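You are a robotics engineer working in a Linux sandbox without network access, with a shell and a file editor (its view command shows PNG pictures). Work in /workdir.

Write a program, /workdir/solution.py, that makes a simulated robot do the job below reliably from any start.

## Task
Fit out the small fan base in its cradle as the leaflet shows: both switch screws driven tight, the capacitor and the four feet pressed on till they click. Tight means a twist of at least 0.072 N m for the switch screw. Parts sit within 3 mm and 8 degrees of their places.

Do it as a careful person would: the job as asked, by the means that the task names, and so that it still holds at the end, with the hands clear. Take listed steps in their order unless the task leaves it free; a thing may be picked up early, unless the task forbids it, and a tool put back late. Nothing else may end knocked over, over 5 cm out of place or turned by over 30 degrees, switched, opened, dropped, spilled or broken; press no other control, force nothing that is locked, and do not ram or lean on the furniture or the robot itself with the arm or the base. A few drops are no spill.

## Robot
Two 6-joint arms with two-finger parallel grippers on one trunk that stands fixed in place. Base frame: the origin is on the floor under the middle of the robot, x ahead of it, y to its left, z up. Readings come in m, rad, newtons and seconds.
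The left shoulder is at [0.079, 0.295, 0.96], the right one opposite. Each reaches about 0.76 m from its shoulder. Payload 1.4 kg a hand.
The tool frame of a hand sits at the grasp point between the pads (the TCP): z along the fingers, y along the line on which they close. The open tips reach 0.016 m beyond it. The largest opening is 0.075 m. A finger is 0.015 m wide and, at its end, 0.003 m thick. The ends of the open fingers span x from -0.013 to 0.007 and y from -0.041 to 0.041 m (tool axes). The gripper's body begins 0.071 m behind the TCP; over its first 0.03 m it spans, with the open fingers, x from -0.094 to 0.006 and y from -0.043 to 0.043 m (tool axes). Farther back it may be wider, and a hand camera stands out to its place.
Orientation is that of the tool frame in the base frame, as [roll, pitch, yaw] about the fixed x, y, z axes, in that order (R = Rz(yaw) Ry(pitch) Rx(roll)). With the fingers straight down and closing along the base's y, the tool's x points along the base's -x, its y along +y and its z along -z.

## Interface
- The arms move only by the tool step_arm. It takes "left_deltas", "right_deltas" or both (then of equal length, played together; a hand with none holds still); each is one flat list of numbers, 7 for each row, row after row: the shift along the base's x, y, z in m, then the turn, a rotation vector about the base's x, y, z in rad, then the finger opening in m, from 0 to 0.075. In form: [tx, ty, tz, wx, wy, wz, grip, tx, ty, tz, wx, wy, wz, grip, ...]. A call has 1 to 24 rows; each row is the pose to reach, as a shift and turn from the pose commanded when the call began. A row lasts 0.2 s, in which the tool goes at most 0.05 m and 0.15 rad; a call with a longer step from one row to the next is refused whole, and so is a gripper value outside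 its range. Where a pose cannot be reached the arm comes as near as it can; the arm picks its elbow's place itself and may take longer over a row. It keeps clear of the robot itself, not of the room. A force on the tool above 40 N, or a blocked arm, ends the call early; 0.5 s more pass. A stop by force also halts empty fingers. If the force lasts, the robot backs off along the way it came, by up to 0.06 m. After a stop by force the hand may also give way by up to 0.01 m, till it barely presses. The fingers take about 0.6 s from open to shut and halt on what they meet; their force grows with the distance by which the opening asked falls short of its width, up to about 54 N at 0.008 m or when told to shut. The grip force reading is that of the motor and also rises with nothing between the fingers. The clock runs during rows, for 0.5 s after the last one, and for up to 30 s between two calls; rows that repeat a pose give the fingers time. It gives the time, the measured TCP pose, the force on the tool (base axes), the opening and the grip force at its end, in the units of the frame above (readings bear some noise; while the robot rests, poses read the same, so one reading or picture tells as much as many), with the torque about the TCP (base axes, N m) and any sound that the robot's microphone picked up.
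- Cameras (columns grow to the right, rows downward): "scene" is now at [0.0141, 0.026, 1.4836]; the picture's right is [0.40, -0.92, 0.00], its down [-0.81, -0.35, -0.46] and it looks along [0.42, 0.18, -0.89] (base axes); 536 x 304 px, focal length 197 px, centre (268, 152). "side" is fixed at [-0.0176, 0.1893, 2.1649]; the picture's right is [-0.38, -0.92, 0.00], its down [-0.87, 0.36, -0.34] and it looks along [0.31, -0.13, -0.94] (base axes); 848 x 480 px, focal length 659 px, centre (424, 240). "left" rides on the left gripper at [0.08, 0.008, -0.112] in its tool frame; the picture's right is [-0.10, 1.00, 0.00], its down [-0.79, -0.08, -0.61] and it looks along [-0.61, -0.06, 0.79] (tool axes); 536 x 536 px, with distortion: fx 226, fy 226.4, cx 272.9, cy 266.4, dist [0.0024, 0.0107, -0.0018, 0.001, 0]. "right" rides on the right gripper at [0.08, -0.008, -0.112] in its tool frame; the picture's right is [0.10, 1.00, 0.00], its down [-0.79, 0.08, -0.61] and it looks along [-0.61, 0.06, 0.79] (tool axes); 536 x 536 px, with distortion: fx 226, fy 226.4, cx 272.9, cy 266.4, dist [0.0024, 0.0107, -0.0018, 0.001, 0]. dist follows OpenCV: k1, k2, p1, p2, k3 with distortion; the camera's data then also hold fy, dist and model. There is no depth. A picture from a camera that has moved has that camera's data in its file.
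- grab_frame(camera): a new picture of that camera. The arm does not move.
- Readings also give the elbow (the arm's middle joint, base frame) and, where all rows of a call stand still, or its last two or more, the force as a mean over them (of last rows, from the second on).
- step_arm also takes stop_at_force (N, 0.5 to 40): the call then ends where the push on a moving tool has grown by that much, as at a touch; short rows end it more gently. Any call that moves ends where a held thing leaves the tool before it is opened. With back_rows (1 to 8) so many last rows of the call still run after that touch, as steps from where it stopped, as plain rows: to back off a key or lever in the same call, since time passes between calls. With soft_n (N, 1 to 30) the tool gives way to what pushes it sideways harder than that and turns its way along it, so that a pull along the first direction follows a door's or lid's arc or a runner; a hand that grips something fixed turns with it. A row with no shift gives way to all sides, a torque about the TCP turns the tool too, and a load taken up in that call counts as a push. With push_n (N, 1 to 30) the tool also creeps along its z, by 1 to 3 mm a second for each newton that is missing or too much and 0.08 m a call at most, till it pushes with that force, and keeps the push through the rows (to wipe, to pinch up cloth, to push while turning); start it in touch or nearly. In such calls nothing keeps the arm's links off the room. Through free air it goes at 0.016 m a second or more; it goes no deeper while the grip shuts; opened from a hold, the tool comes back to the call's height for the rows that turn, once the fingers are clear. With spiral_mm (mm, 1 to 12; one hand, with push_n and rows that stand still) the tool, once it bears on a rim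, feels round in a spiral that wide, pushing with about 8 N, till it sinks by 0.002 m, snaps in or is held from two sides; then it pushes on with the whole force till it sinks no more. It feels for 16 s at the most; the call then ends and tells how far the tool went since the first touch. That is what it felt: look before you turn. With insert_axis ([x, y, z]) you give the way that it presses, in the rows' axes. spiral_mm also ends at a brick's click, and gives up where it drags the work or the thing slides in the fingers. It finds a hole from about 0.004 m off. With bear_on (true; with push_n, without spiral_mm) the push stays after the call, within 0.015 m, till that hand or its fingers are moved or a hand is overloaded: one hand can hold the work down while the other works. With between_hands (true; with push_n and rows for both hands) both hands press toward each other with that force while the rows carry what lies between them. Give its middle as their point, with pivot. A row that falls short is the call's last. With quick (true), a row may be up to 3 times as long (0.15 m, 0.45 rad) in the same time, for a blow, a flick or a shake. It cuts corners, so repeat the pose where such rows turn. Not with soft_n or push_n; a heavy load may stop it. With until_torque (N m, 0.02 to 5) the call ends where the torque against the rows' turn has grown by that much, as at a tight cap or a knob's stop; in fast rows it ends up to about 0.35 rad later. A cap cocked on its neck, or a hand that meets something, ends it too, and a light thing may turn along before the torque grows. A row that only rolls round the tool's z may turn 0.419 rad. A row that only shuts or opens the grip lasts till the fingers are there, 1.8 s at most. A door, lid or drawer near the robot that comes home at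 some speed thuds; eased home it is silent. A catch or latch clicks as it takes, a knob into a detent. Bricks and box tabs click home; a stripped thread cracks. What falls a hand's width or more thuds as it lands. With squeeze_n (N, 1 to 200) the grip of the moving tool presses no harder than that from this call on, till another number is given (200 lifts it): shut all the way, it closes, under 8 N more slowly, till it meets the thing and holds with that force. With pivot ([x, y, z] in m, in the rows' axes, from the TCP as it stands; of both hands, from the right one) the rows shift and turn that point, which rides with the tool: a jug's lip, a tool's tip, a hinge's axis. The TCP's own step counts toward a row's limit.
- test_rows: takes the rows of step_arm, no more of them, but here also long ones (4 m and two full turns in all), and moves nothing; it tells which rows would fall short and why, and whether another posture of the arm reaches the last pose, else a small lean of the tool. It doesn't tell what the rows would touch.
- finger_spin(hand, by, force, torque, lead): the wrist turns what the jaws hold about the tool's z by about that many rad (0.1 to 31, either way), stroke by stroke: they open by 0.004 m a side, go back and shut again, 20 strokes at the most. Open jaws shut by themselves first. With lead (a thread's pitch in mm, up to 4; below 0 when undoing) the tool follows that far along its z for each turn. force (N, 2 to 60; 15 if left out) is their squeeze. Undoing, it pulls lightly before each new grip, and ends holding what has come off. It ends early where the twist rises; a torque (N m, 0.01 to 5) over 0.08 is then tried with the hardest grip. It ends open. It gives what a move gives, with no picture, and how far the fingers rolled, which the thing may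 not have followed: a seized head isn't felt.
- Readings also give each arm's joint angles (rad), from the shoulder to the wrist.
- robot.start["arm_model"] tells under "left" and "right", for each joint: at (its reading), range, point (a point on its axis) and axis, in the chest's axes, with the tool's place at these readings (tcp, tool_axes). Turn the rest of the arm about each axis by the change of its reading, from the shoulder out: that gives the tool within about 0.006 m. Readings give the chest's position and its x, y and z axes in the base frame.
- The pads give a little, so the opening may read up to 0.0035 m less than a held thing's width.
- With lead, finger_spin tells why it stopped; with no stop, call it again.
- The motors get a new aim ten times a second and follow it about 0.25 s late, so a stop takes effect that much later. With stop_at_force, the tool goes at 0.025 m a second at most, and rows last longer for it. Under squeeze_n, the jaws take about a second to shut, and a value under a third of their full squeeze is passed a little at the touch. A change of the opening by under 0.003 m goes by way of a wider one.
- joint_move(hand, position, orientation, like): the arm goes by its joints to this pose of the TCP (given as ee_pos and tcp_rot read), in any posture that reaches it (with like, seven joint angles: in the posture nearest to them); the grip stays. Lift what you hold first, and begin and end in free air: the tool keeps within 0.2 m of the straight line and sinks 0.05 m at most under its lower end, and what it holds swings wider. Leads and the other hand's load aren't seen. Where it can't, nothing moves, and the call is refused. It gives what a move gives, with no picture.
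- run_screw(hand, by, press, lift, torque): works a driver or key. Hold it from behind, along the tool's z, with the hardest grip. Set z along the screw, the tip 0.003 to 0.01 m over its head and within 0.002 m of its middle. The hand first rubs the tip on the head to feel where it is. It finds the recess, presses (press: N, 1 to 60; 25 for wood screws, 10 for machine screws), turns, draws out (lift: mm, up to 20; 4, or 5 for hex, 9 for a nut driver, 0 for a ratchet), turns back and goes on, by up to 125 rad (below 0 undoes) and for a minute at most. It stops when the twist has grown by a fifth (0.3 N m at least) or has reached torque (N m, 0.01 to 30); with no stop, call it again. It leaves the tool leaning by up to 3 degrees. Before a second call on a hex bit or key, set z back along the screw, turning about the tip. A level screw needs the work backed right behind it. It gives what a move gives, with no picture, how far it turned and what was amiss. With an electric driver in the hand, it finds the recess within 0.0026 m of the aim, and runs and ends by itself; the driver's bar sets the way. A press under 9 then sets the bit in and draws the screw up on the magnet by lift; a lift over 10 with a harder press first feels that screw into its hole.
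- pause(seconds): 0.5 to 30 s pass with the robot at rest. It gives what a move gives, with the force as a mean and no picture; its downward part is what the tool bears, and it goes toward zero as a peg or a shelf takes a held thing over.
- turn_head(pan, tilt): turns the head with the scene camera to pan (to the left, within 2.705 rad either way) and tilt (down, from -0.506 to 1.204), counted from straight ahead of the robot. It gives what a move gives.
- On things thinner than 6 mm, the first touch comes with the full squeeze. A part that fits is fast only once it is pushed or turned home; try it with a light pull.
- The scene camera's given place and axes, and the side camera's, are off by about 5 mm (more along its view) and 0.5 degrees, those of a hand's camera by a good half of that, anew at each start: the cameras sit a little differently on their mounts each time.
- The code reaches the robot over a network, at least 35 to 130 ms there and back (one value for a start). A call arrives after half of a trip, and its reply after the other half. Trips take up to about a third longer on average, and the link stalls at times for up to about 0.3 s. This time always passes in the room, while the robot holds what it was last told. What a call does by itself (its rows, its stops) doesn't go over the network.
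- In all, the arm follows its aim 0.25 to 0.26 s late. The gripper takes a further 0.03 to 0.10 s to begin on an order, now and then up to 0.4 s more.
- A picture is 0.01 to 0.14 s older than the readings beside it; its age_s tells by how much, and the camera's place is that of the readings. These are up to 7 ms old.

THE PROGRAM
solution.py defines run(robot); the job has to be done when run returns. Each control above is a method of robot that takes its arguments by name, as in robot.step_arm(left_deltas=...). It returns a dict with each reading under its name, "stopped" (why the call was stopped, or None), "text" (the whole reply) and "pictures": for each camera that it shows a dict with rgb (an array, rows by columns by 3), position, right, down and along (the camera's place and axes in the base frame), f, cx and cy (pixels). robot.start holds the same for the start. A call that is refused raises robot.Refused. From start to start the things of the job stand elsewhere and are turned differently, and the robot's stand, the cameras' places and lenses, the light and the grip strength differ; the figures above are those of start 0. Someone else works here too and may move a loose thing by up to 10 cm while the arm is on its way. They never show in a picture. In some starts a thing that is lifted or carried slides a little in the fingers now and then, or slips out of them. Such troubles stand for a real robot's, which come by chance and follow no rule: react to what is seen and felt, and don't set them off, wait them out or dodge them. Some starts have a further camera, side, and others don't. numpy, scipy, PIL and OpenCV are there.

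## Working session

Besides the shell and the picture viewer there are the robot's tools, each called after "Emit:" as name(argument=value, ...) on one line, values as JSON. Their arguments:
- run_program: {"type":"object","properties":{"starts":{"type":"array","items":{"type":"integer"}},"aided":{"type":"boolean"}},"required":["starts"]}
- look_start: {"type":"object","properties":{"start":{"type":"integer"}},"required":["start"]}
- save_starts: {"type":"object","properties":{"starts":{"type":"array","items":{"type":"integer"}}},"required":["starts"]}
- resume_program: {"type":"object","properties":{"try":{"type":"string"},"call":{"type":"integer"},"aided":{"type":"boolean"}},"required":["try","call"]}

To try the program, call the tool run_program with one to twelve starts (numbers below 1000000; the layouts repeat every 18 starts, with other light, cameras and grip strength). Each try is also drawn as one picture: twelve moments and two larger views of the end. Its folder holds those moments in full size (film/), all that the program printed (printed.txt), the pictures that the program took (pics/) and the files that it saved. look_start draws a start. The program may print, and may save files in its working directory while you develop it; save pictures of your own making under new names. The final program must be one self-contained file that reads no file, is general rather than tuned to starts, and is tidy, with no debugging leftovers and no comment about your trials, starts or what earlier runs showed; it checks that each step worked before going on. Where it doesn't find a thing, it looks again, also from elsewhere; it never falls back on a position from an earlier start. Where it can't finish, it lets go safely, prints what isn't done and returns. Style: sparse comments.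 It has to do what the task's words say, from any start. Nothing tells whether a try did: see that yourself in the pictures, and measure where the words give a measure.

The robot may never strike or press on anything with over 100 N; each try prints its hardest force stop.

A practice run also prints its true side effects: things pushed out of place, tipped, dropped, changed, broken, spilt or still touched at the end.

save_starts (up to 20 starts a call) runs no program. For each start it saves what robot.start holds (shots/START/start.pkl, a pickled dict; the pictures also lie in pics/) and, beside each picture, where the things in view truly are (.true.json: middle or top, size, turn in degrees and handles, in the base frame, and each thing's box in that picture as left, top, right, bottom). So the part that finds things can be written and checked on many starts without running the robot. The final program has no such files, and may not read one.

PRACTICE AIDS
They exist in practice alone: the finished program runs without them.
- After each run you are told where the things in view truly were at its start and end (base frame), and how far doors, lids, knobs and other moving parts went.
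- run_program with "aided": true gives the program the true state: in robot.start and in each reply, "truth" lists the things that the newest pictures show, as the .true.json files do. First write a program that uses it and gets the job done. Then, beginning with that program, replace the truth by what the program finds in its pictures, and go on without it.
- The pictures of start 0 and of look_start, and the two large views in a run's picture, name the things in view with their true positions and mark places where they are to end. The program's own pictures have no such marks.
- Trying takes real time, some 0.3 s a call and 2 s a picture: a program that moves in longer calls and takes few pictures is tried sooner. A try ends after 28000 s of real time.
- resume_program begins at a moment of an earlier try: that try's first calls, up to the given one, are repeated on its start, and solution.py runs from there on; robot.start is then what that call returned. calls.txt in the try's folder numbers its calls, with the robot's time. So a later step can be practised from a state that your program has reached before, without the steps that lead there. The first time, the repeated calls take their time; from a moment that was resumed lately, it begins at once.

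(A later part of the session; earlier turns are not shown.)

```bash
cd /workdir; cat src/arm.py src/handle.py
```

```text
# ---------------------------------------------------------------- the arms

FRICTION, SAG = np.array([[9, 32, 18, 16, 16, 12], [0, -4, -4, 0.5, 0, 0]]) * 1e-3
# a short pulse of the aim moves a joint by GAIN times what the pulse has beyond BREAKAWAY
GAIN, BREAKAWAY = np.array([0.65, 0.68, 0.62, 0.54, 0.6, 0.62]), np.array([12, 28, 16, 11, 14.5, 12.5]) * 1e-3
STIFFNESS = np.array([80, 80, 80, 40, 10, 10.0])
LOWEST, HIGHEST = np.array([-9, -9, 0.42, -9, -9, -9]), np.array([9, 9, 2.55, 9, 9, 9])
OPEN = 0.075


class Trouble(Exception):
    pass


def gravity_torque(chain, F):
    tau = np.zeros(6)
    at = np.array([apply(M, p) for M, p in zip(F, chain.P)])
    ax = np.array([M[:3, :3] @ a for M, a in zip(F, chain.A)])
    masses = ((1, chain.P[1] + (0, 0, 0.13), 1.47), (2, chain.P[2] + (-0.05, 0, 0.12), 0.98), (3, chain.P[3] + (0, 0, 0.04), 0.47),
              (4, chain.wrist, 0.4), (5, apply(chain.home, (-0.04, 0, -0.09)), 0.6))
    for i, p, m in masses:
        lever = apply(F[i], p) - at[:i + 1]
        tau[:i + 1] += 9.81 * m * (ax[:i + 1, 1] * lever[:, 0] - ax[:i + 1, 0] * lever[:, 1])
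    return tau


class Arm:
    # errors: joint zeros, sag, gear play, the shoulder's place, the camera's place (6 each)
    USUAL = np.r_[[0] * 6, 0, 0.5, 1.5, 3.5, 3.5, 0, -2.6, -1.8, -0.5, -0.8, -2, -1.4, [0] * 12] * 1e-3
    SPREAD = np.r_[8, 12, 12, 50, 25, 45, 0.1, 0.5, 1, 2, 4, 0.1, 0.4, [0.8] * 5, 2, 2, 2, 2, 2, 0.1, 3, 3, 3, 5, 5, 5] * 1e-3

    def __init__(self, robot, name):
        self.robot, self.name, self.chain = robot, name, Chain(robot.start, name)
        self.side, self.root = self.chain.side, self.chain.P[0]
        self.note(robot.start)
        self.lens = inv(self.chain.fk(self.q)) @ View(robot.start['pictures'][name]).told
        self.errors, self.sure = self.USUAL.copy(), None
        self.sent, self.grip = self.chain.fk(self.q), min(self.gap, OPEN)
        self.play, self.load = np.zeros(6), None
        self.tint, self.dbg = np.array([0.12, -0.23]), []
        elbow, wrist = self.chain.P[2:4]
        self.forearm = pose(rot(EY * math.atan2(*(wrist - elbow)[::2])), elbow)

    def note(self, reply):
        """The pose is read more finely than the joints, but says little about a nearly straight elbow: use both."""
        q = np.array(reply[self.name + '_joint angles'])[[0, 1, 3, 4, 5, 6]]
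        T, R = self.chain.fk(q), Rotation.from_euler('xyz', reply[self.name + '_tcp_rot']).as_matrix()
        weight = np.repeat([12, 2], 3)
        J = self.chain.jacobian(q) * weight[:, None]
        left = np.r_[reply[self.name + '_ee_pos'] - T[:3, 3], rotvec(R @ T[:3, :3].T)] * weight
        self.q = q + np.linalg.solve(J.T @ J + np.eye(6), J.T @ left)
        self.gap, self.reply = reply[self.name + '_finger_gap'], reply

    # where the hand truly is

    def links(self, q, play, tau=None):
        e = self.errors
        tau = gravity_torque(self.chain, self.chain.frames(q)) if tau is None else tau
        stand = pose(None, self.root) @ twist(e[18:24]) @ pose(None, -self.root)
        return stand, q + e[:6] + e[6:12] * tau + e[12:18] * play

    def tool(self, q=None):
        stand, true = self.links(self.q, self.play) if q is None else self.links(q, 0)
        return stand @ self.chain.fk(true)

    def mount(self):
        return self.lens @ twist(self.errors[24:])

    def reach(self, tools):
        """For the tool's poses the true joint angles, and the room left to the limits."""
        true, room = self.chain.ik(pose(None, self.root) @ inv(twist(self.errors[18:24])) @ pose(None, -self.root) @ tools)
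        q = true - self.errors[:6]
        limits = np.minimum(q - np.maximum(self.chain.lo + FRICTION, LOWEST), np.minimum(self.chain.hi - FRICTION, HIGHEST) - q)
        return true, np.minimum(limits.min(-1), np.where(room < 0, room, 9))

    def solve(self, T):
        """The readings at which the tool is at T, and the room left."""
        true, room = self.reach(T)
        return 2 * true - self.links(true, 0)[1], room

    def measure_mount(self, views):
        """The fingers in the pictures tell how the camera sits on the hand."""
        bare = [copy.copy(v) for v in views]
        for v in bare:
            v.T, v.hiders = self.lens, []
        fit = fit_edges([finger_outline(v.gap / MM) for v in bare], np.eye(4), bare, Arm.SPREAD[24:], (12, 10, 8, 6, 4, 3, 2, 1.5, 1.5))
        if fit.share > 0.5:
            blur = 9 * np.linalg.inv(fit.info + np.eye(6) * 1e2) + np.diag([0.25e-3] * 3 + [1e-3] * 3) ** 2
            A = adjoint(self.lens)
            self.sure = untwist(inv(self.lens) @ inv(fit.T) @ self.lens), A.T @ np.linalg.inv(blur) @ A

    def balls(self, gap=None):
        hand = hand_balls(round((self.grip if gap is None else gap) / MM), self.side)
        if self.load is None:
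            return hand
        pts = apply(self.load.held, self.load.shape.skin)
        return np.vstack([hand, np.c_[pts, np.zeros(len(pts))]])

    def solids(self):
        tool = self.tool()
        parts = [(hand_shape(round(self.gap / MM)), tool), (CAMERA, tool @ self.lens), (FOREARM, self.chain.frames(self.q)[2] @ self.forearm)]
        return parts + ([(self.load.shape, tool @ self.load.held)] if self.load else [])

    # moving

    def send(self, aims, grip=None, **options):
        """One row for each of these motor aims, and more where a step would be too long."""
        self.grip = self.grip if grip is None else float(np.clip(grip, 0, OPEN))
        far = 2.8 if options.get('quick') else 0.95
        poses, last = [], self.sent
        for q in aims:
            T = self.chain.fk(np.clip(q, np.maximum(self.chain.lo + 0.003, LOWEST - 0.13), self.chain.hi - 0.003))
            d = untwist(inv(last) @ T)
            n = max(1, math.ceil(max(np.linalg.norm(d[:3]) / 0.05, np.linalg.norm(d[3:]) / 0.15) / far))
            poses += [between(last, T, k / n) for k in range(1, n + 1)]
            last = T
        text = ''
        while poses:
            rows = [np.r_[T[:3, 3] - self.sent[:3, 3], rotvec(T[:3, :3] @ self.sent[:3, :3].T), self.grip] for T in poses[:24]]
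            n = next((i for i, r in enumerate(rows) if np.linalg.norm(r[3:6]) > 2.8), len(rows))
            self.note(self.robot.step_arm(**{self.name + '_deltas': np.ravel(rows[:n]).tolist()}, **options))
            self.sent, poses, text = poses[n - 1], poses[n:], text + self.reply['text']
            if self.reply['stopped']:
                self.sent = self.chain.fk(self.q)
                break
        return text

    def friction(self, q):
        return FRICTION + (0, 0.0028 * (abs(gravity_torque(self.chain, self.chain.frames(q))[1]) - 10), 0, 0, 0, 0)

    def ease(self, q, force=(0, 0, 0), at=None):
        """The motor aim that leaves the joints at ease at q, while the tool presses with this force."""
        lever = np.zeros(3) if at is None else apply(pose(self.chain.fk(q)[:3, :3]), at)
        wrench = np.r_[force, np.cross(lever, force)] + (0, 0, 9.81 * self.load.kind.mass if self.load else 0, 0, 0, 0)
        return q + self.chain.jacobian(q).T @ wrench / STIFFNESS + SAG

    def follow(self, path, grip=None, pace=1.0, force=(0, 0, 0), at=None, **options):
        """Along the joint path, with the friction made up for."""
        aims, last = [], self.q
        for q in path:
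            d = untwist(inv(self.chain.fk(last)) @ self.chain.fk(q))
            n = max(1, math.ceil(max(np.linalg.norm(d[:3]) / 0.04, np.linalg.norm(d[3:]) / 0.125, abs(q - last).max() / 0.16) / pace))
            for k in range(1, n + 1):
                self.play = np.clip(self.play + (q - last) / n / 0.003, -1, 1)
                step = last + (q - last) * k / n
                aims.append(self.ease(step, force, at) + 0.9 * self.friction(step) * self.play * np.clip(abs(q - last) / 0.004, 0, 1))
            last = q
        self.send(aims + aims[-1:], grip, **options)
        return not self.reply['stopped'] and (abs(self.q - last) < 1.5 * FRICTION + 0.03).all()

    def shake(self, path, strength, force=(0, 0, 0), at=None):
        """Along the joint path while the motors rock to and fro, which frees the joints from their friction."""
        knots = np.linspace(0, len(strength) - 1, len(path))
        middle = [self.ease(np.array([np.interp(k, knots, column) for column in np.array(path).T]), force, at) for k in range(len(strength))]
        rock = self.friction(self.q) * (1, 1, -1, 1, 1, 1)
        self.play = np.zeros(6)
        return self.send([q + rock * s * (-1) ** i for i, (q, s) in enumerate(zip(middle, strength)) for _ in (0, 1)] + middle[-1:], quick=True)

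    def dip(self, depth, force=0.0, at=None):
        """Lower the tool by the shoulder alone, on an arc that the other joints' friction keeps exact."""
        ease, step = self.ease(self.q, -EZ * force, at), -depth / self.chain.jacobian(self.q)[2, 1]
        self.play[1] = np.sign(step)
        aim = ease + np.eye(6)[1] * (step + 1.1 * self.friction(self.q)[1] * np.sign(step))
        return self.send([(ease + aim) / 2, aim, aim])

    def pulse(self, step, more=0):
        """Move some joints by a small step, while friction keeps the others where they are."""
        before, ease = self.q, self.ease(self.q)
        kick = np.sign(step) * (BREAKAWAY + self.friction(self.q) - FRICTION + more) + step / GAIN
        text = self.send([ease + kick] * 2 + [ease + step], quick=True)
        self.play = np.clip(self.play + (self.q - before) / 0.003, -1, 1)
        return text

    def settle(self, T, weights, offset=0, tries=10):
        """Pulse the fewest joints that will do, till the tool's weighted error (shift and turn, base axes) is under 1."""
        more = np.zeros((2, 6))
        for turn in range(tries + 1):
            tool = self.tool()
            error = weights @ np.r_[(T - tool)[:3, 3], rotvec(T[:3, :3] @ tool[:3, :3].T)] + offset
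            if error @ error < 1 or turn == tries:
                return np.linalg.norm(error)
            J, best = weights @ self.chain.jacobian(self.q + self.errors[:6]), (np.inf, None)
            for chosen in itertools.product((0, 1), repeat=6):
                A = J * chosen
                step = np.linalg.solve(A.T @ A + np.eye(6) * 300, A.T @ error)
                cost = np.sum((error - J @ step) ** 2) + 300 * step @ step + np.dot(chosen, (0.15, 0.5, 0.3, 0.06, 0.04, 0.02)) + 9 * (sum(chosen) == 0)
                best = min(best, (cost, step), key=lambda b: b[0])
            step, before = best[1] / max(1, abs(best[1]).max() / 0.025), self.q
            way = (step > 0).astype(int), np.arange(6)
            self.pulse(step, more[way])
            more[way] += np.clip((step - self.q + before) * np.sign(step) * 0.6, -0.003, 0.004)
            self.dbg.append((step, self.q - before, error))

    def fingers(self, grip, **options):
        return self.send([self.ease(self.q)] * 2, grip, **options)

    def anchor(self):
        """Make the commanded pose known again."""
        T = self.chain.fk(self.q)
        like = list(self.reply[self.name + '_joint angles'])
        turn = Rotation.from_matrix(T[:3, :3]).as_euler('xyz').tolist()
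        try:
            self.note(self.robot.joint_move(hand=self.name, position=T[:3, 3].tolist(), orientation=turn, like=like))
        except self.robot.Refused:
            pass
        self.sent = T

    def picture(self):
        view = View(self.robot.grab_frame(camera=self.name)['pictures'][self.name])
        view.arm, view.q, view.play, view.gap = self, self.q, self.play, self.gap
        self.aim_view(view)
        return view

    def aim_view(self, view):
        stand, true = self.links(view.q, view.play)
        view.tool = stand @ self.chain.fk(true)
        view.T = view.tool @ self.mount()
        view.hiders = [(hand_shape(round(view.gap / MM)), view.tool, 0.0012)]


class Rig:
    """Learns the arms' errors and the base's place from every picture that shows the base."""

    def __init__(self, arms, base):
        self.arms, self.base, self.sightings = arms, base, []

    def add(self, view, fit):
        tau = gravity_torque(view.arm.chain, view.arm.chain.frames(view.q))
        blur = 4 * np.linalg.inv(fit.info + np.eye(6) * 1e2) + np.diag([0.25e-3] * 3 + [0.6e-3] * 3) ** 2
        self.sightings.append((view.arm, view.q, view.play, tau, inv(view.T) @ fit.T, blur))
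        for _ in range(3 if len(self.sightings) < 16 else 1):
            self.improve()

    def improve(self):
        H, b = np.diag(np.r_[[Arm.SPREAD[k % 30] ** -2 for k in range(60)], 1e2, 1e2, 1e1]), np.zeros(63)
        for i, arm in enumerate(self.arms):
            own = slice(30 * i, 30 * i + 30)
            b[own] = (arm.USUAL - arm.errors) / arm.SPREAD ** 2
            if arm.sure is not None:
                lens = slice(30 * i + 24, 30 * i + 30)
                H[lens, lens] += arm.sure[1]
                b[lens] += arm.sure[1] @ (arm.sure[0] - arm.errors[24:])
        back = inv(self.base)
        for arm, q, play, tau, seen, blur in self.sightings:
            stand, true = arm.links(q, play, tau)
            F = [back @ stand @ M for M in arm.chain.frames(true)]
            camera = F[-1] @ arm.chain.home @ arm.mount()
            ax = np.array([M[:3, :3] @ a for M, a in zip(F, arm.chain.A)])
            joints = np.c_[np.cross([apply(M, p) for M, p in zip(F, arm.chain.P)], ax), ax].T
            J, k = np.zeros((6, 63)), 30 * self.arms.index(arm)
            J[:, k:k + 30] = np.hstack([joints, joints * tau, joints * play, adjoint(back @ pose(None, arm.root)), adjoint(camera)])
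            J[:, 60:] = -np.eye(6)[:, [0, 1, 5]]
            r = untwist(camera @ seen)
            W = np.linalg.inv(blur + joints @ joints.T * 1e-3 ** 2)
            if sum(s[0] is arm for s in self.sightings) > 3:
                W = W / max(1, r @ W @ r / 20) ** 0.8
            H += J.T @ W @ J
            b -= J.T @ W @ r
        x = np.linalg.solve(H, b)
        for i, arm in enumerate(self.arms):
            arm.errors = arm.errors + x[30 * i:30 * i + 30]
        self.base = self.base @ flat(x[60], x[61], 0, x[62])


# ---------------------------------------------------------------- taking, carrying and fitting

def nearest_turn(kind, T, like):
    """Of the poses that look the same as T the one nearest to another."""
    if kind.round:
        x = T[:3, :3].T @ like[:3, 0]
        return T @ flat(0, 0, 0, math.atan2(x[1], x[0]))
    return max((T @ turn for turn in kind.turns), key=lambda S: np.trace(S[:3, :3].T @ like[:3, :3]))


def presence(view, thing, T):
    """The share of the thing's outline in the picture that is filled with its colour."""
    mask = paint(view, np.zeros(view.odd.shape, np.uint8), thing.shape, T)
    y, x = np.nonzero(cv2.erode(mask, np.ones((3, 3))))
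    pts = view.on_level(np.c_[x, y], apply(T, thing.kind.middle)[2]) if len(x) else np.zeros((0, 3))
    ok = ~view.hidden(pts[::3], but=thing.T)
    return np.mean((view.odd & np.isin(view.colour, FAMILY[thing.kind.colour]))[y, x][::3][ok]) if ok.sum() > 3 else 0.0


def confirm(bench, view, thing):
    """Correct the thing's pose by a close picture; False if it is not there."""
    sort_colours(view)
    view.hiders = [h for h in view.hiders if h[1] is not thing.T] + [(BASE, bench.base, 0), (CRADLE, bench.base, 0)]
    stiff, best = lying(thing.kind, thing.T, 0.0025, 0.08), None
    for dx, dy in ((0, 0), (3, 0), (-3, 0), (0, 3), (0, -3)):
        fit = fit_edges(thing.shape, shifted(thing.T, (dx * MM, dy * MM, 0)), [view], stiff, (5, 4, 3, 2, 1.5, 1.5), thing.T)
        best = fit if best is None or fit.share > best.share + 0.02 else best
    seen = presence(view, thing, best.T)
    say('confirm', thing.name, 'share %.2f presence %.2f' % (best.share, seen), (best.T - thing.T)[:3, 3] * 1e3, pic=(view, thing.shape, best.T))
    if best.share > 0.45 and seen > 0.5:
        thing.T = best.T
        return True
    return False


def leeway(R, shift, turn):
    """Weights for Arm.settle: what the tool may be off by along and about these axes (mm, mrad)."""
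    return block_diag(R.T, R.T) / (np.r_[np.ones(3) * shift, np.ones(3) * turn] * 1e-3)[:, None]


def upright_axes(tool):
    """Axes with z up and y along the line on which the fingers close."""
    return flat(0, 0, 0, math.atan2(-tool[0, 1], tool[1, 1]))[:3, :3]


def take(bench, move, thing):
    arm, G, width, tool = move.arm, move.G, move.width, move.take
    for slack in (0.024, 0.02, 0.016, 0.012, 0.009):
        balls = hand_balls(round((width + slack) / MM), arm.side)
        if bench.room(arm, tool, balls, but=thing, alone=True)[0] > 0.003:
            break
    back = max((unit(-tool[:3, 2] + EZ * k) for k in (0.3, 1, 5)),
               key=lambda d: min(0.006, bench.room(arm, [shifted(tool, d * s) for s in (0.01, 0.02, 0.035)], balls, but=thing, alone=True).min()))
    clear = max(0.03, thing.shape.ball[3] * 0.5)
    bench.travel(arm, arm.solve(shifted(tool, back * clear))[0], width + slack)
    arm.settle(shifted(tool, back * clear), leeway(upright_axes(tool), (5, 1.5, 6), 40), tries=4)
    if not confirm(bench, bench.look(arm, learn=False), thing):
        recover(bench, thing, thing.at)
        return False
    tool = nearest_turn(thing.kind, thing.T, tool @ inv(G)) @ G
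    arm.settle(shifted(tool, back * clear), leeway(upright_axes(tool), (5, slack / MM / 8, 6), 40), tries=4)
    arm.follow([arm.solve(shifted(tool, back * k))[0] for k in (0.015, 0.008, 0.001)])
    n = len(arm.dbg)
    off = arm.settle(tool, leeway(upright_axes(tool), np.array([1.3, 0.9, 1]) * thing.kind.ease, (30, 70, 30)), tries=14)
    slip = untwist(inv(tool) @ arm.tool())
    if off < 2:
        arm.fingers(0)
    say('take', thing.name, arm.name, 'q2 %.2f off %.1f n %d' % (arm.q[2], off, len(arm.dbg) - n), slip * 1e3, 'gap %.1f of %.1f' % (arm.gap * 1e3, width * 1e3), arm.reply[arm.name + '_grasp_force'])
    if not -0.005 < arm.gap - width < 0.002:
        arm.fingers(width + slack)
        arm.follow([arm.solve(shifted(tool, back * clear))[0]], pace=0.5)
        return False
    thing.held, thing.T, arm.load = inv(G @ twist(slip * (1, 0, 1, 0, 1, 0))), None, thing
    return True


def rise(bench, arm, height=0.035):
    arm.follow([bench.raised(arm, arm.q, h) for h in (0.006, 0.014, height)], pace=0.5)


def in_hand(thing):
    """How firmly the pads fix the held thing's pose, for fit_edges."""
    A = adjoint(pose(None, (0, 0, -0.01)) @ thing.held)
    stiff = A.T @ np.diag(1 / np.square([0.0025, 0.0005, 0.0025, 0.02, 0.08, 0.02 + 0.2 * thing.kind.round])) @ A
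    stiff[5, 5] += 1e6 * thing.kind.round
    return stiff


def gauge(bench, arm, watcher, base):
    """Pictures from both hands tell how the thing is held and where the base stands as this arm reckons it."""
    thing, views = arm.load, [bench.look(a, learn=False) for a in (arm, watcher) if a is not None]
    start, tool = thing.held, arm.tool()
    centre = pose(None, (tool @ start)[:3, 3])
    H0 = block_diag(in_hand(thing), np.diag(1 / np.square([0.002] * 3 + [0.006] * 3)), np.diag(1 / np.square([0.003] * 3 + [0.015] * 3)))
    P = tool @ start
    maps = [(np.eye(6, 18), np.eye(6, 18, 6)), (np.c_[np.eye(6), np.zeros((6, 6)), adjoint(inv(P) @ centre)],
                                                np.c_[np.zeros((6, 6)), np.eye(6), adjoint(inv(base) @ centre)])]
    H1, g1 = H0.copy(), np.zeros(18)
    for view, (_, J) in zip(views, maps):
        view.hiders = [h for h in view.hiders if h[0] is not thing.shape or any(h[1] is t.T for t in bench.things)] + [(BASE, bench.base, 0)]
        if view.base is not None:
            H1 += J.T @ view.info @ J / 4
            g1 += J.T @ view.info @ untwist(inv(base) @ view.base) / 4
    x, loose = np.linalg.solve(H1, g1), np.linalg.inv(H1)
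    for reaches in ((6, 4, 3, 2), (3, 2, 1.5), (2, 1.5, 1.5)):
        H, g, shares = H1.copy(), g1.copy(), []
        for view, (J, _) in zip(views, maps):
            stiff = np.linalg.inv(J @ loose @ J.T)
            fit = fit_edges(thing.shape, P @ twist(J @ x), [view], stiff, reaches)
            shares.append(fit.share)
            if fit.share > 0.35:
                H += J.T @ fit.info @ J / 4
                g += J.T @ ((fit.info + stiff) @ untwist(inv(P) @ fit.T) - stiff @ J @ x) / 4
        x = np.linalg.solve(H, g)
    thing.held = start @ twist(x[:6])
    sd = np.sqrt(np.diag(np.linalg.inv(H)))
    say('gauge', np.array(shares), 'base', np.array([v.share for v in views]), 'part', x[:6] * 1e3, 'base', x[6:12] * 1e3, 'sd', sd[:3] * 1e3,
        pic=[(v, thing.shape, P @ twist(J @ x)) for v, (J, _) in zip(views, maps)])
    return base @ twist(x[6:12]), max(shares)


def watch(bench, arm):
    """Bring the free hand's camera to where it sees the other hand's load from the side."""
    thing, watcher, tool = arm.load, bench.other(arm), arm.tool()
    T = tool @ thing.held
    target = apply(T, thing.kind.middle)
    sight = unit(apply(tool, arm.lens[:3, 3]) - target)
    hiders = [(hand_shape(round(arm.gap / MM)), inv(tool)), (BASE, inv(bench.base))]

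    def merit(eye):
        pts = apply(T, thing.shape.P[thing.shape.seen(apply(inv(T), eye))][::2])
        for shape, back in hiders:
            pts = pts[~shape.blocks(apply(back, pts), apply(back, eye), 0.001)]
        return len(pts) * (1 - (unit(eye - target) @ sight) ** 2) / max(np.linalg.norm(eye - target), 0.16) ** 2

    return watcher if bench.face(watcher, target, 0.17, merit=merit) else None


def release(bench, arm):
    thing, width = arm.load, arm.gap + 0.002
    arm.shake([arm.q], [0.6] * 2)
    thing.T, thing.held, arm.load = arm.tool() @ thing.held, None, None
    for slack in (0.016, 0.012, 0.008, 0.005):
        if bench.room(arm, arm.tool(), hand_balls(round((width + slack) / MM), arm.side), but=thing, alone=True)[0] > 0.0015:
            break
    arm.fingers(width + slack)
    rise(bench, arm)


def set_down(bench, move, thing):
    arm, goal = move.arm, move.put @ inv(move.G)
    bench.travel(arm, arm.solve(shifted(move.put, EZ * 0.025))[0])
    gauge(bench, arm, None, bench.base)
    tool = nearest_turn(thing.kind, goal, move.put @ inv(thing.held)) @ inv(thing.held)
    arm.follow([arm.solve(shifted(tool, EZ * 0.005))[0]], pace=0.3)
    arm.settle(shifted(tool, EZ * 0.003), leeway(np.eye(3), (3, 3, 2), (15, 15, 50)))
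    for _ in range(3):
        before = arm.tool()[2, 3]
        arm.dip(0.004)
        if before - arm.tool()[2, 3] < 0.001 and before < tool[2, 3] + 0.002:
            break
    off = (arm.tool() - tool)[:3, 3]
    say('set down', off * 1e3)
    release(bench, arm)
    thing.T, thing.rest = shifted(goal, off * (1, 1, 0)), move.rest


def aim(arm, goal, hover=0.0025, tries=10):
    """Hold the load so that lowering it by the shoulder brings it to the goal."""
    thing = arm.load
    tool, size = goal @ inv(thing.held), thing.shape.ball[3]
    lever = goal[:3, 3] - tool[:3, 3]
    moved = np.block([[np.eye(3), np.cross(lever, np.eye(3))], [np.zeros((3, 3)), np.eye(3)]])
    arc = moved @ arm.chain.jacobian(arm.q)[:, 1]
    along = np.eye(6) - np.outer(arc / arc[2] * (1, 1, 0, 1, 1, 1), np.eye(6)[2])
    lean, spin = min(25, 1 / size), 80 if thing.kind.round else min(20, 0.5 / size)
    return arm.settle(tool, leeway(np.eye(3), (0.55, 0.55, 1.8), (lean, lean, spin)) @ along @ moved, np.eye(6)[2] * hover / 0.0018, tries)


def insert(bench, move, thing, seat):
    arm, base = move.arm, bench.base
    hover = shifted(move.put, EZ * (seat.depth - move.drop + 0.008))
    bench.travel(arm, arm.solve(shifted(hover, EZ * 0.012))[0])
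    arm.follow([arm.solve(hover)[0]], pace=0.3)
    watcher = watch(bench, arm)

    def goal(height=0.0):
        return shifted(nearest_turn(thing.kind, base @ seat.T, move.put @ inv(move.G)), EZ * height)

    def at(height):
        return arm.solve(goal(height) @ inv(thing.held))[0]

    def error():
        return untwist(inv(goal()) @ arm.tool() @ thing.held)

    for attempt in range(6):
        for turn in range(3):
            base, share = gauge(bench, arm, watcher, base)
            before, n = arm.q, len(arm.dbg)
            off = aim(arm, goal(seat.depth))
            say('  aim %.1f n %d q2 %.2f' % (off, len(arm.dbg) - n, arm.q[2]), error() * 1e3)
            if abs(arm.q - before)[:3].max() < 0.002:
                break
        low = max(seat.depth - 0.0035, move.drop - 0.001, -0.001)
        for _ in range(3):
            arm.dip(max(0.002, error()[2] - low))
            say('  dip', error() * 1e3)
            if error()[2] < low + 0.0005:
                break
        if error()[2] < max(seat.depth - 0.0022, move.drop + 0.001):
            break
        arm.follow([at(seat.depth + 0.006)], pace=0.3)
    else:
        return False
    tip = thing.held[:3, 3]
    arm.follow([at(h) for h in np.linspace(max(error()[2], move.drop), move.drop, 4)[1:]], force=-EZ * 2 * (not move.drop), at=tip)
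    say('  seat', error() * 1e3)
    text = arm.reply['text']
    if error()[2] > move.drop + 0.001:
        text += arm.shake([arm.q, at(move.drop)], [0.9] * 6, -EZ * 4, tip)
        say('  shaken', error() * 1e3)
    for force in (4, 8, 12, 16, 20)[:5 * (seat.push > 0)]:
        if 'snap' in text:
            break
        text = arm.dip(0.001, force, tip)
        say('  push', force, error() * 1e3)
    release(bench, arm)
    thing.T, thing.fitted = bench.base @ seat.T, True
    view = bench.look(arm, learn=False)
    say('left it', tru(thing.name.split()[0], thing.at), pic=(view, thing.shape, (bench.base if view.base is None else view.base) @ seat.T))
    return True


def fit_part(bench, seat):
    loose = [t for t in bench.things if t.name == seat.name and not t.fitted]
    thing = min(loose, key=lambda t: np.linalg.norm(t.at - apply(bench.base, seat.T[:3, 3])))
    for _ in range(6):
        move = next_move(bench, thing, seat)
        if move is None:
            raise Trouble('no grip for the ' + thing.name)
        say('move', thing.name, move.arm.name, 'cost %.1f' % move.cost, 'tilt', np.degrees(np.arccos([-move.take[2, 2], -move.put[2, 2]])), move.rest, move.drop)
        if not take(bench, move, thing):
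            continue
        rise(bench, move.arm)
        if move.rest is not None:
            set_down(bench, move, thing)
        elif insert(bench, move, thing, seat):
            return
        else:
            break
    raise Trouble('the %s is not in' % thing.name)
```

Emit:
run_program(starts=[2,20,38,14,32,50,8,26,17,35], aided=true)

```text
start 2: the program ran to its end; ended at 411 s after 277 calls; force stops 0; side effects: none; picture: runs/017_start2/film.png
truly, at the start (base frame, m): red piano key middle [0.333, 0.214, 0.753], turned 179.0 degrees; white piano key middle [0.138, 0.537, 0.753], turned -44.0 degrees; yellow piano key middle [0.176, 0.432, 0.753], turned 179.0 degrees; blue piano key middle [0.303, 0.35, 0.753], turned 175.0 degrees; piano switch middle [0.402, 0.262, 0.751], turned -45.0 degrees; ballast weight middle [0.609, 0.367, 0.749], turned -165.0 degrees; terminal block middle [0.559, 0.103, 0.747], turned 112.0 degrees; cord grommet middle [0.309, 0.486, 0.748], turned 149.0 degrees; vented base plate middle [0.248, 0.639, 0.757], turned 67.0 degrees; switch screw middle [0.421, 0.134, 0.748], turned 177.0 degrees; run capacitor middle [0.506, 0.179, 0.753], turned -127.0 degrees; push-in foot middle [0.534, 0.509, 0.752], turned -157.0 degrees; push-in foot middle [0.481, 0.568, 0.752], turned -120.0 degrees; push-in foot middle [0.655, 0.331, 0.752], turned -86.0 degrees; push-in foot middle [0.488, 0.098, 0.752], turned 150.0 degrees; small fan base middle [0.442, 0.428, 0.787], turned -45.0 degrees
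truly, at the end (base frame, m): red piano key middle [0.333, 0.214, 0.753], turned 179.0 degrees; white piano key middle [0.138, 0.537, 0.753], turned -44.0 degrees; yellow piano key middle [0.176, 0.432, 0.753], turned 179.0 degrees; blue piano key middle [0.303, 0.35, 0.753], turned 175.0 degrees; piano switch middle [0.417, 0.404, 0.804], turned -45.0 degrees; ballast weight middle [0.609, 0.367, 0.749], turned -165.0 degrees; terminal block middle [0.559, 0.103, 0.747], turned 112.0 degrees; cord grommet middle [0.309, 0.486, 0.748], turned 149.0 degrees; vented base plate middle [0.248, 0.639, 0.757], turned 67.0 degrees; switch screw middle [0.505, 0.364, 0.782], turned 150.0 degrees; switch screw middle [0.375, 0.447, 0.797], turned -176.0 degrees; run capacitor middle [0.506, 0.179, 0.753], turned -127.0 degrees; push-in foot middle [0.534, 0.509, 0.752], turned -157.0 degrees; push-in foot middle [0.481, 0.568, 0.752], turned -120.0 degrees; push-in foot middle [0.655, 0.331, 0.752], turned -86.0 degrees; push-in foot middle [0.488, 0.098, 0.752], turned 150.0 degrees
calls 277 pics 67 t 411.1 cpu 23 MB 198

start 20: the program ran to its end; ended at 309 s after 177 calls; force stops 0; side effects: none; picture: runs/017_start20/film.png
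truly, at the start (base frame, m): red piano key middle [0.333, 0.214, 0.753], turned 179.0 degrees; white piano key middle [0.138, 0.537, 0.753], turned -44.0 degrees; yellow piano key middle [0.176, 0.432, 0.753], turned 179.0 degrees; blue piano key middle [0.303, 0.35, 0.753], turned 175.0 degrees; piano switch middle [0.402, 0.262, 0.751], turned -45.0 degrees; ballast weight middle [0.609, 0.367, 0.749], turned -165.0 degrees; terminal block middle [0.559, 0.103, 0.747], turned 112.0 degrees; cord grommet middle [0.309, 0.486, 0.748], turned 149.0 degrees; vented base plate middle [0.248, 0.639, 0.757], turned 67.0 degrees; switch screw middle [0.421, 0.134, 0.748], turned 177.0 degrees; run capacitor middle [0.506, 0.179, 0.753], turned -127.0 degrees; push-in foot middle [0.534, 0.509, 0.752], turned -157.0 degrees; push-in foot middle [0.481, 0.568, 0.752], turned -120.0 degrees; push-in foot middle [0.655, 0.331, 0.752], turned -86.0 degrees; push-in foot middle [0.488, 0.098, 0.752], turned 150.0 degrees; small fan base middle [0.442, 0.428, 0.787], turned -45.0 degrees
truly, at the end (base frame, m): red piano key middle [0.394, 0.426, 0.78], turned 135.0 degrees; white piano key middle [0.138, 0.537, 0.753], turned -44.0 degrees; yellow piano key middle [0.176, 0.432, 0.753], turned 179.0 degrees; blue piano key middle [0.303, 0.35, 0.753], turned 175.0 degrees; piano switch middle [0.402, 0.262, 0.751], turned -45.0 degrees; ballast weight middle [0.609, 0.367, 0.749], turned -165.0 degrees; terminal block middle [0.441, 0.437, 0.786], turned 135.0 degrees; cord grommet middle [0.309, 0.486, 0.748], turned 149.0 degrees; vented base plate middle [0.248, 0.639, 0.757], turned 67.0 degrees; run capacitor middle [0.506, 0.179, 0.753], turned -127.0 degrees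; push-in foot middle [0.534, 0.509, 0.752], turned -157.0 degrees; push-in foot middle [0.481, 0.568, 0.752], turned -120.0 degrees; push-in foot middle [0.655, 0.331, 0.752], turned -86.0 degrees; push-in foot middle [0.488, 0.098, 0.752], turned 150.0 degrees; small fan base middle [0.442, 0.427, 0.787], turned -45.0 degrees; parts block middle [0.576, 0.244, 0.75], turned -45.0 degrees
calls 177 pics 58 t 308.6 cpu 24 MB 210

start 38: the program ran to its end; ended at 109 s after 62 calls; force stops 0; side effects: none; picture: runs/017_start38/film.png
truly, at the start (base frame, m): red piano key middle [0.333, 0.214, 0.753], turned 179.0 degrees; white piano key middle [0.138, 0.537, 0.753], turned -44.0 degrees; yellow piano key middle [0.176, 0.432, 0.753], turned 179.0 degrees; blue piano key middle [0.303, 0.35, 0.753], turned 175.0 degrees; piano switch middle [0.402, 0.262, 0.751], turned -45.0 degrees; ballast weight middle [0.609, 0.367, 0.749], turned -165.0 degrees; terminal block middle [0.559, 0.103, 0.747], turned 112.0 degrees; cord grommet middle [0.309, 0.486, 0.748], turned 149.0 degrees; vented base plate middle [0.248, 0.639, 0.757], turned 67.0 degrees; switch screw middle [0.421, 0.134, 0.748], turned 177.0 degrees; run capacitor middle [0.506, 0.179, 0.753], turned -127.0 degrees; push-in foot middle [0.534, 0.509, 0.752], turned -157.0 degrees; push-in foot middle [0.481, 0.568, 0.752], turned -120.0 degrees; push-in foot middle [0.655, 0.331, 0.752], turned -86.0 degrees; push-in foot middle [0.488, 0.098, 0.752], turned 150.0 degrees; small fan base middle [0.442, 0.428, 0.787], turned -45.0 degrees
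truly, at the end (base frame, m): red piano key middle [0.333, 0.214, 0.753], turned 179.0 degrees; white piano key middle [0.138, 0.537, 0.753], turned -44.0 degrees; yellow piano key middle [0.176, 0.432, 0.753], turned 179.0 degrees; blue piano key middle [0.303, 0.35, 0.753], turned 175.0 degrees; piano switch middle [0.402, 0.262, 0.751], turned -45.0 degrees; ballast weight middle [0.609, 0.367, 0.749], turned -165.0 degrees; terminal block middle [0.559, 0.103, 0.747], turned 112.0 degrees; vented base plate middle [0.248, 0.639, 0.757], turned 67.0 degrees; switch screw middle [0.421, 0.134, 0.748], turned 177.0 degrees; switch screw middle [0.503, 0.24, 0.748], turned -69.0 degrees; run capacitor middle [0.506, 0.179, 0.753], turned -127.0 degrees; push-in foot middle [0.534, 0.509, 0.752], turned -157.0 degrees; push-in foot middle [0.481, 0.568, 0.752], turned -120.0 degrees; push-in foot middle [0.655, 0.331, 0.752], turned -86.0 degrees; push-in foot middle [0.488, 0.098, 0.752], turned 150.0 degrees; yellow cross screwdriver middle [0.713, 0.275, 0.811], turned -47.0 degrees
calls 62 pics 25 t 108.6 cpu 14 MB 198

start 14: the program ran to its end; ended at 228 s after 151 calls; force stops 0; side effects: none; picture: runs/017_start14/film.png
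truly, at the start (base frame, m): red piano key middle [0.579, 0.264, 0.753], turned -154.0 degrees; white piano key middle [0.355, 0.165, 0.753], turned -29.0 degrees; yellow piano key middle [0.324, 0.299, 0.753], turned -48.0 degrees; blue piano key middle [0.308, 0.142, 0.753], turned 40.0 degrees; piano switch middle [0.337, 0.039, 0.751], turned -71.0 degrees; ballast weight middle [0.546, -0.032, 0.749], turned 27.0 degrees; terminal block middle [0.337, -0.217, 0.747], turned -63.0 degrees; cord grommet middle [0.264, 0.268, 0.748], turned 54.0 degrees; vented base plate middle [0.496, 0.376, 0.758], turned 0.0 degrees; switch screw middle [0.239, 0.006, 0.748], turned -137.0 degrees; switch screw middle [0.276, 0.049, 0.748], turned -97.0 degrees; run capacitor middle [0.311, -0.13, 0.753], turned 42.0 degrees; push-in foot middle [0.568, 0.202, 0.752], turned -160.0 degrees; push-in foot middle [0.537, -0.086, 0.752], turned 88.0 degrees; push-in foot middle [0.251, 0.163, 0.752], turned -59.0 degrees; push-in foot middle [0.411, 0.004, 0.752], turned 154.0 degrees
truly, at the end (base frame, m): red piano key middle [0.579, 0.264, 0.753], turned -154.0 degrees; white piano key middle [0.355, 0.165, 0.753], turned -29.0 degrees; yellow piano key middle [0.324, 0.299, 0.753], turned -48.0 degrees; blue piano key middle [0.308, 0.142, 0.753], turned 40.0 degrees; piano switch middle [0.431, 0.141, 0.804], turned -90.0 degrees; ballast weight middle [0.546, -0.032, 0.749], turned 27.0 degrees; terminal block middle [0.337, -0.217, 0.747], turned -63.0 degrees; cord grommet middle [0.264, 0.268, 0.748], turned 54.0 degrees; vented base plate middle [0.496, 0.376, 0.758], turned 0.0 degrees; switch screw middle [0.239, 0.006, 0.748], turned -137.0 degrees; run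 capacitor middle [0.311, -0.13, 0.753], turned 42.0 degrees; push-in foot middle [0.568, 0.202, 0.752], turned -160.0 degrees; push-in foot middle [0.537, -0.086, 0.752], turned 88.0 degrees; push-in foot middle [0.251, 0.163, 0.752], turned -59.0 degrees; push-in foot middle [0.411, 0.004, 0.752], turned 154.0 degrees; parts block middle [0.43, -0.085, 0.75], turned -90.0 degrees
calls 151 pics 37 t 227.6 cpu 20 MB 186

start 32: the program ran to its end; ended at 367 s after 230 calls; force stops 0; side effects: none; picture: runs/017_start32/film.png
truly, at the start (base frame, m): red piano key middle [0.579, 0.264, 0.753], turned -154.0 degrees; white piano key middle [0.355, 0.165, 0.753], turned -29.0 degrees; yellow piano key middle [0.324, 0.299, 0.753], turned -48.0 degrees; blue piano key middle [0.308, 0.142, 0.753], turned 40.0 degrees; piano switch middle [0.337, 0.039, 0.751], turned -71.0 degrees; ballast weight middle [0.546, -0.032, 0.749], turned 27.0 degrees; terminal block middle [0.337, -0.217, 0.747], turned -63.0 degrees; cord grommet middle [0.264, 0.268, 0.748], turned 54.0 degrees; vented base plate middle [0.496, 0.376, 0.758], turned 0.0 degrees; switch screw middle [0.239, 0.006, 0.748], turned -137.0 degrees; switch screw middle [0.276, 0.049, 0.748], turned -97.0 degrees; run capacitor middle [0.311, -0.13, 0.753], turned 42.0 degrees; push-in foot middle [0.568, 0.202, 0.752], turned -160.0 degrees; push-in foot middle [0.537, -0.086, 0.752], turned 88.0 degrees; push-in foot middle [0.251, 0.163, 0.752], turned -59.0 degrees; push-in foot middle [0.411, 0.004, 0.752], turned 154.0 degrees
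truly, at the end (base frame, m): red piano key middle [0.579, 0.264, 0.753], turned -154.0 degrees; yellow piano key middle [0.324, 0.299, 0.753], turned -48.0 degrees; blue piano key middle [0.308, 0.142, 0.753], turned 40.0 degrees; piano switch middle [0.337, 0.039, 0.751], turned -71.0 degrees; ballast weight middle [0.482, 0.195, 0.788], turned 90.0 degrees; terminal block middle [0.471, 0.148, 0.786], turned -90.0 degrees; cord grommet middle [0.538, 0.139, 0.819], turned 89.0 degrees; vented base plate middle [0.496, 0.376, 0.758], turned 0.0 degrees; run capacitor middle [0.482, 0.093, 0.792], turned -90.0 degrees; push-in foot middle [0.568, 0.202, 0.752], turned -160.0 degrees; push-in foot middle [0.549, -0.089, 0.75], turned 159.0 degrees; push-in foot middle [0.251, 0.163, 0.752], turned -59.0 degrees; push-in foot middle [0.411, 0.004, 0.752], turned 154.0 degrees; small fan base middle [0.464, 0.14, 0.787], turned -90.0 degrees; leaflet middle [0.719, 0.14, 0.873], turned -90.0 degrees; parts block middle [0.43, -0.085, 0.75], turned -90.0 degrees
calls 230 pics 45 t 367.2 cpu 22 MB 184

start 50: the program ran to its end; ended at 206 s after 117 calls; force stops 0; side effects: none; picture: runs/017_start50/film.png
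truly, at the start (base frame, m): red piano key middle [0.579, 0.264, 0.753], turned -154.0 degrees; white piano key middle [0.355, 0.165, 0.753], turned -29.0 degrees; yellow piano key middle [0.324, 0.299, 0.753], turned -48.0 degrees; blue piano key middle [0.308, 0.142, 0.753], turned 40.0 degrees; piano switch middle [0.337, 0.039, 0.751], turned -71.0 degrees; ballast weight middle [0.546, -0.032, 0.749], turned 27.0 degrees; terminal block middle [0.337, -0.217, 0.747], turned -63.0 degrees; cord grommet middle [0.264, 0.268, 0.748], turned 54.0 degrees; vented base plate middle [0.496, 0.376, 0.758], turned 0.0 degrees; switch screw middle [0.239, 0.006, 0.748], turned -137.0 degrees; switch screw middle [0.276, 0.049, 0.748], turned -97.0 degrees; run capacitor middle [0.311, -0.13, 0.753], turned 42.0 degrees; push-in foot middle [0.568, 0.202, 0.752], turned -160.0 degrees; push-in foot middle [0.537, -0.086, 0.752], turned 88.0 degrees; push-in foot middle [0.251, 0.163, 0.752], turned -59.0 degrees; push-in foot middle [0.411, 0.004, 0.752], turned 154.0 degrees
truly, at the end (base frame, m): red piano key middle [0.579, 0.264, 0.753], turned -154.0 degrees; white piano key middle [0.355, 0.165, 0.753], turned -29.0 degrees; yellow piano key middle [0.324, 0.299, 0.753], turned -48.0 degrees; blue piano key middle [0.308, 0.142, 0.753], turned 40.0 degrees; piano switch middle [0.337, 0.039, 0.751], turned -71.0 degrees; ballast weight middle [0.546, -0.032, 0.749], turned 27.0 degrees; terminal block middle [0.337, -0.217, 0.747], turned -63.0 degrees; cord grommet middle [0.264, 0.268, 0.748], turned 54.0 degrees; vented base plate middle [0.465, 0.141, 0.823], turned -90.0 degrees; switch screw middle [0.239, 0.006, 0.748], turned -137.0 degrees; switch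 screw middle [0.276, 0.049, 0.748], turned -97.0 degrees; run capacitor middle [0.311, -0.13, 0.753], turned 42.0 degrees; push-in foot middle [0.568, 0.202, 0.752], turned -160.0 degrees; push-in foot middle [0.537, -0.086, 0.752], turned 88.0 degrees; push-in foot middle [0.251, 0.163, 0.752], turned -59.0 degrees; push-in foot middle [0.492, -0.147, 0.75], turned -175.0 degrees
calls 117 pics 28 t 205.8 cpu 20 MB 191

start 8: the program ran to its end; ended at 317 s after 143 calls; force stops 0; side effects: none; picture: runs/017_start8/film.png
truly, at the start (base frame, m): red piano key middle [0.436, 0.052, 0.753], turned -31.0 degrees; white piano key middle [0.439, 0.113, 0.753], turned -21.0 degrees; yellow piano key middle [0.355, 0.33, 0.753], turned 119.0 degrees; blue piano key middle [0.384, 0.388, 0.753], turned 147.0 degrees; piano switch middle [0.341, -0.003, 0.751], turned 88.0 degrees; ballast weight middle [0.652, -0.032, 0.749], turned 127.0 degrees; terminal block middle [0.375, -0.162, 0.747], turned -101.0 degrees; cord grommet middle [0.389, 0.226, 0.748], turned 75.0 degrees; vented base plate middle [0.614, 0.36, 0.758], turned 97.0 degrees; switch screw middle [0.344, 0.145, 0.748], turned -144.0 degrees; switch screw middle [0.405, -0.145, 0.743], turned -23.0 degrees; run capacitor middle [0.438, -0.044, 0.753], turned -46.0 degrees; push-in foot middle [0.419, -0.256, 0.752], turned -16.0 degrees; push-in foot middle [0.403, 0.182, 0.752], turned 167.0 degrees; push-in foot middle [0.387, 0.061, 0.752], turned -153.0 degrees; push-in foot middle [0.596, -0.019, 0.752], turned 77.0 degrees
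truly, at the end (base frame, m): red piano key middle [0.436, 0.052, 0.753], turned -31.0 degrees; white piano key middle [0.439, 0.113, 0.753], turned -21.0 degrees; yellow piano key middle [0.355, 0.33, 0.753], turned 119.0 degrees; blue piano key middle [0.384, 0.388, 0.753], turned 147.0 degrees; piano switch middle [0.53, 0.14, 0.804], turned -90.0 degrees; ballast weight middle [0.652, -0.032, 0.749], turned 127.0 degrees; terminal block middle [0.375, -0.162, 0.747], turned -101.0 degrees; cord grommet middle [0.389, 0.226, 0.748], turned 75.0 degrees; vented base plate middle [0.614, 0.36, 0.758], turned 97.0 degrees; switch screw middle [0.344, 0.145, 0.748], turned -144.0 degrees; run capacitor middle [0.438, -0.044, 0.753], turned -46.0 degrees; push-in foot middle [0.419, -0.256, 0.752], turned -16.0 degrees; push-in foot middle [0.403, 0.182, 0.752], turned 167.0 degrees; push-in foot middle [0.387, 0.061, 0.752], turned -153.0 degrees; push-in foot middle [0.596, -0.019, 0.752], turned 77.0 degrees; small fan base middle [0.564, 0.141, 0.787], turned -90.0 degrees
calls 143 pics 44 t 316.4 cpu 25 MB 206

start 26: the program ran to its end; ended at 292 s after 186 calls; force stops 0; side effects: none; picture: runs/017_start26/film.png
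truly, at the start (base frame, m): red piano key middle [0.436, 0.052, 0.753], turned -31.0 degrees; white piano key middle [0.439, 0.113, 0.753], turned -21.0 degrees; yellow piano key middle [0.355, 0.33, 0.753], turned 119.0 degrees; blue piano key middle [0.384, 0.388, 0.753], turned 147.0 degrees; piano switch middle [0.341, -0.003, 0.751], turned 88.0 degrees; ballast weight middle [0.652, -0.032, 0.749], turned 127.0 degrees; terminal block middle [0.375, -0.162, 0.747], turned -101.0 degrees; cord grommet middle [0.389, 0.226, 0.748], turned 75.0 degrees; vented base plate middle [0.614, 0.36, 0.758], turned 97.0 degrees; switch screw middle [0.344, 0.145, 0.748], turned -144.0 degrees; switch screw middle [0.405, -0.145, 0.743], turned -23.0 degrees; run capacitor middle [0.438, -0.044, 0.753], turned -46.0 degrees; push-in foot middle [0.419, -0.256, 0.752], turned -16.0 degrees; push-in foot middle [0.403, 0.182, 0.752], turned 167.0 degrees; push-in foot middle [0.387, 0.061, 0.752], turned -153.0 degrees; push-in foot middle [0.596, -0.019, 0.752], turned 77.0 degrees
truly, at the end (base frame, m): red piano key middle [0.436, 0.052, 0.753], turned -31.0 degrees; white piano key middle [0.439, 0.113, 0.753], turned -21.0 degrees; yellow piano key middle [0.355, 0.33, 0.753], turned 119.0 degrees; blue piano key middle [0.384, 0.388, 0.753], turned 147.0 degrees; piano switch middle [0.341, -0.003, 0.751], turned 88.0 degrees; ballast weight middle [0.411, -0.001, 0.749], turned 91.0 degrees; terminal block middle [0.571, 0.148, 0.786], turned -90.0 degrees; cord grommet middle [0.389, 0.226, 0.748], turned 75.0 degrees; vented base plate middle [0.614, 0.36, 0.758], turned 97.0 degrees; switch screw middle [0.405, -0.145, 0.743], turned -23.0 degrees;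 run capacitor middle [0.582, 0.094, 0.792], turned -90.0 degrees; push-in foot middle [0.419, -0.256, 0.752], turned -16.0 degrees; push-in foot middle [0.403, 0.182, 0.752], turned 167.0 degrees; push-in foot middle [0.387, 0.061, 0.752], turned -153.0 degrees; push-in foot middle [0.596, -0.019, 0.752], turned 77.0 degrees; small fan base middle [0.565, 0.141, 0.787], turned -90.0 degrees
calls 186 pics 42 t 292.3 cpu 22 MB 196

start 17: the program ran to its end; ended at 423 s after 282 calls; force stops 0; side effects: fb screw1 is still touched; picture: runs/017_start17/film.png
truly, at the start (base frame, m): red piano key middle [0.414, 0.36, 0.753], turned 26.0 degrees; white piano key middle [0.421, 0.065, 0.753], turned -130.0 degrees; yellow piano key middle [0.466, 0.302, 0.753], turned -177.0 degrees; blue piano key middle [0.351, 0.14, 0.753], turned -55.0 degrees; piano switch middle [0.395, -0.063, 0.751], turned 82.0 degrees; ballast weight middle [0.646, -0.154, 0.749], turned -179.0 degrees; terminal block middle [0.596, -0.114, 0.747], turned 98.0 degrees; cord grommet middle [0.419, 0.167, 0.748], turned 84.0 degrees; vented base plate middle [0.602, 0.277, 0.758], turned 66.0 degrees; switch screw middle [0.435, 0.166, 0.748], turned 65.0 degrees; switch screw middle [0.475, -0.087, 0.743], turned -170.0 degrees; run capacitor middle [0.568, -0.296, 0.753], turned 141.0 degrees; push-in foot middle [0.449, -0.156, 0.752], turned 12.0 degrees; push-in foot middle [0.448, -0.117, 0.752], turned -171.0 degrees; push-in foot middle [0.45, -0.26, 0.752], turned -140.0 degrees; push-in foot middle [0.378, -0.285, 0.752], turned 160.0 degrees
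truly, at the end (base frame, m): red piano key middle [0.414, 0.36, 0.753], turned 26.0 degrees; white piano key middle [0.421, 0.065, 0.753], turned -130.0 degrees; yellow piano key middle [0.466, 0.302, 0.753], turned -177.0 degrees; blue piano key middle [0.351, 0.14, 0.753], turned -55.0 degrees; piano switch middle [0.531, 0.039, 0.804], turned 90.0 degrees; ballast weight middle [0.646, -0.154, 0.749], turned -179.0 degrees; terminal block middle [0.596, -0.114, 0.747], turned 98.0 degrees; cord grommet middle [0.419, 0.167, 0.748], turned 84.0 degrees; vented base plate middle [0.602, 0.277, 0.758], turned 66.0 degrees; switch screw middle [0.435, 0.166, 0.748], turned 65.0 degrees; switch screw middle [0.369, -0.027, 0.785], turned -100.0 degrees; run capacitor middle [0.568, -0.296, 0.753], turned 141.0 degrees; push-in foot middle [0.449, -0.156, 0.752], turned 12.0 degrees; push-in foot middle [0.476, -0.155, 0.75], turned 113.0 degrees; push-in foot middle [0.45, -0.26, 0.752], turned -140.0 degrees; push-in foot middle [0.378, -0.285, 0.752], turned 160.0 degrees
calls 282 pics 43 t 423.0 cpu 42 MB 205

start 35: the program ran to its end; ended at 200 s after 123 calls; force stops 0; side effects: fb capacitor is still touched; picture: runs/017_start35/film.png
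truly, at the start (base frame, m): red piano key middle [0.414, 0.36, 0.753], turned 26.0 degrees; white piano key middle [0.421, 0.065, 0.753], turned -130.0 degrees; yellow piano key middle [0.466, 0.302, 0.753], turned -177.0 degrees; blue piano key middle [0.351, 0.14, 0.753], turned -55.0 degrees; piano switch middle [0.395, -0.063, 0.751], turned 82.0 degrees; ballast weight middle [0.646, -0.154, 0.749], turned -179.0 degrees; terminal block middle [0.596, -0.114, 0.747], turned 98.0 degrees; cord grommet middle [0.419, 0.167, 0.748], turned 84.0 degrees; vented base plate middle [0.602, 0.277, 0.758], turned 66.0 degrees; switch screw middle [0.435, 0.166, 0.748], turned 65.0 degrees; switch screw middle [0.475, -0.087, 0.743], turned -170.0 degrees; run capacitor middle [0.568, -0.296, 0.753], turned 141.0 degrees; push-in foot middle [0.449, -0.156, 0.752], turned 12.0 degrees; push-in foot middle [0.448, -0.117, 0.752], turned -171.0 degrees; push-in foot middle [0.45, -0.26, 0.752], turned -140.0 degrees; push-in foot middle [0.378, -0.285, 0.752], turned 160.0 degrees
truly, at the end (base frame, m): red piano key middle [0.531, 0.069, 0.786], turned 90.0 degrees; white piano key middle [0.421, 0.065, 0.753], turned -130.0 degrees; yellow piano key middle [0.466, 0.302, 0.753], turned -177.0 degrees; blue piano key middle [0.351, 0.14, 0.753], turned -55.0 degrees; piano switch middle [0.395, -0.063, 0.751], turned 82.0 degrees; ballast weight middle [0.646, -0.154, 0.749], turned -179.0 degrees; terminal block middle [0.596, -0.114, 0.747], turned 98.0 degrees; cord grommet middle [0.419, 0.167, 0.748], turned 84.0 degrees; vented base plate middle [0.602, 0.277, 0.758], turned 66.0 degrees; switch screw middle [0.435, 0.166, 0.748], turned 65.0 degrees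; switch screw middle [0.475, -0.087, 0.743], turned -170.0 degrees; run capacitor middle [0.568, -0.296, 0.788], turned 141.0 degrees; push-in foot middle [0.449, -0.156, 0.752], turned 12.0 degrees; push-in foot middle [0.448, -0.117, 0.752], turned -171.0 degrees; push-in foot middle [0.45, -0.26, 0.752], turned -140.0 degrees; push-in foot middle [0.378, -0.285, 0.752], turned 160.0 degrees
calls 123 pics 37 t 199.9 cpu 20 MB 205
```

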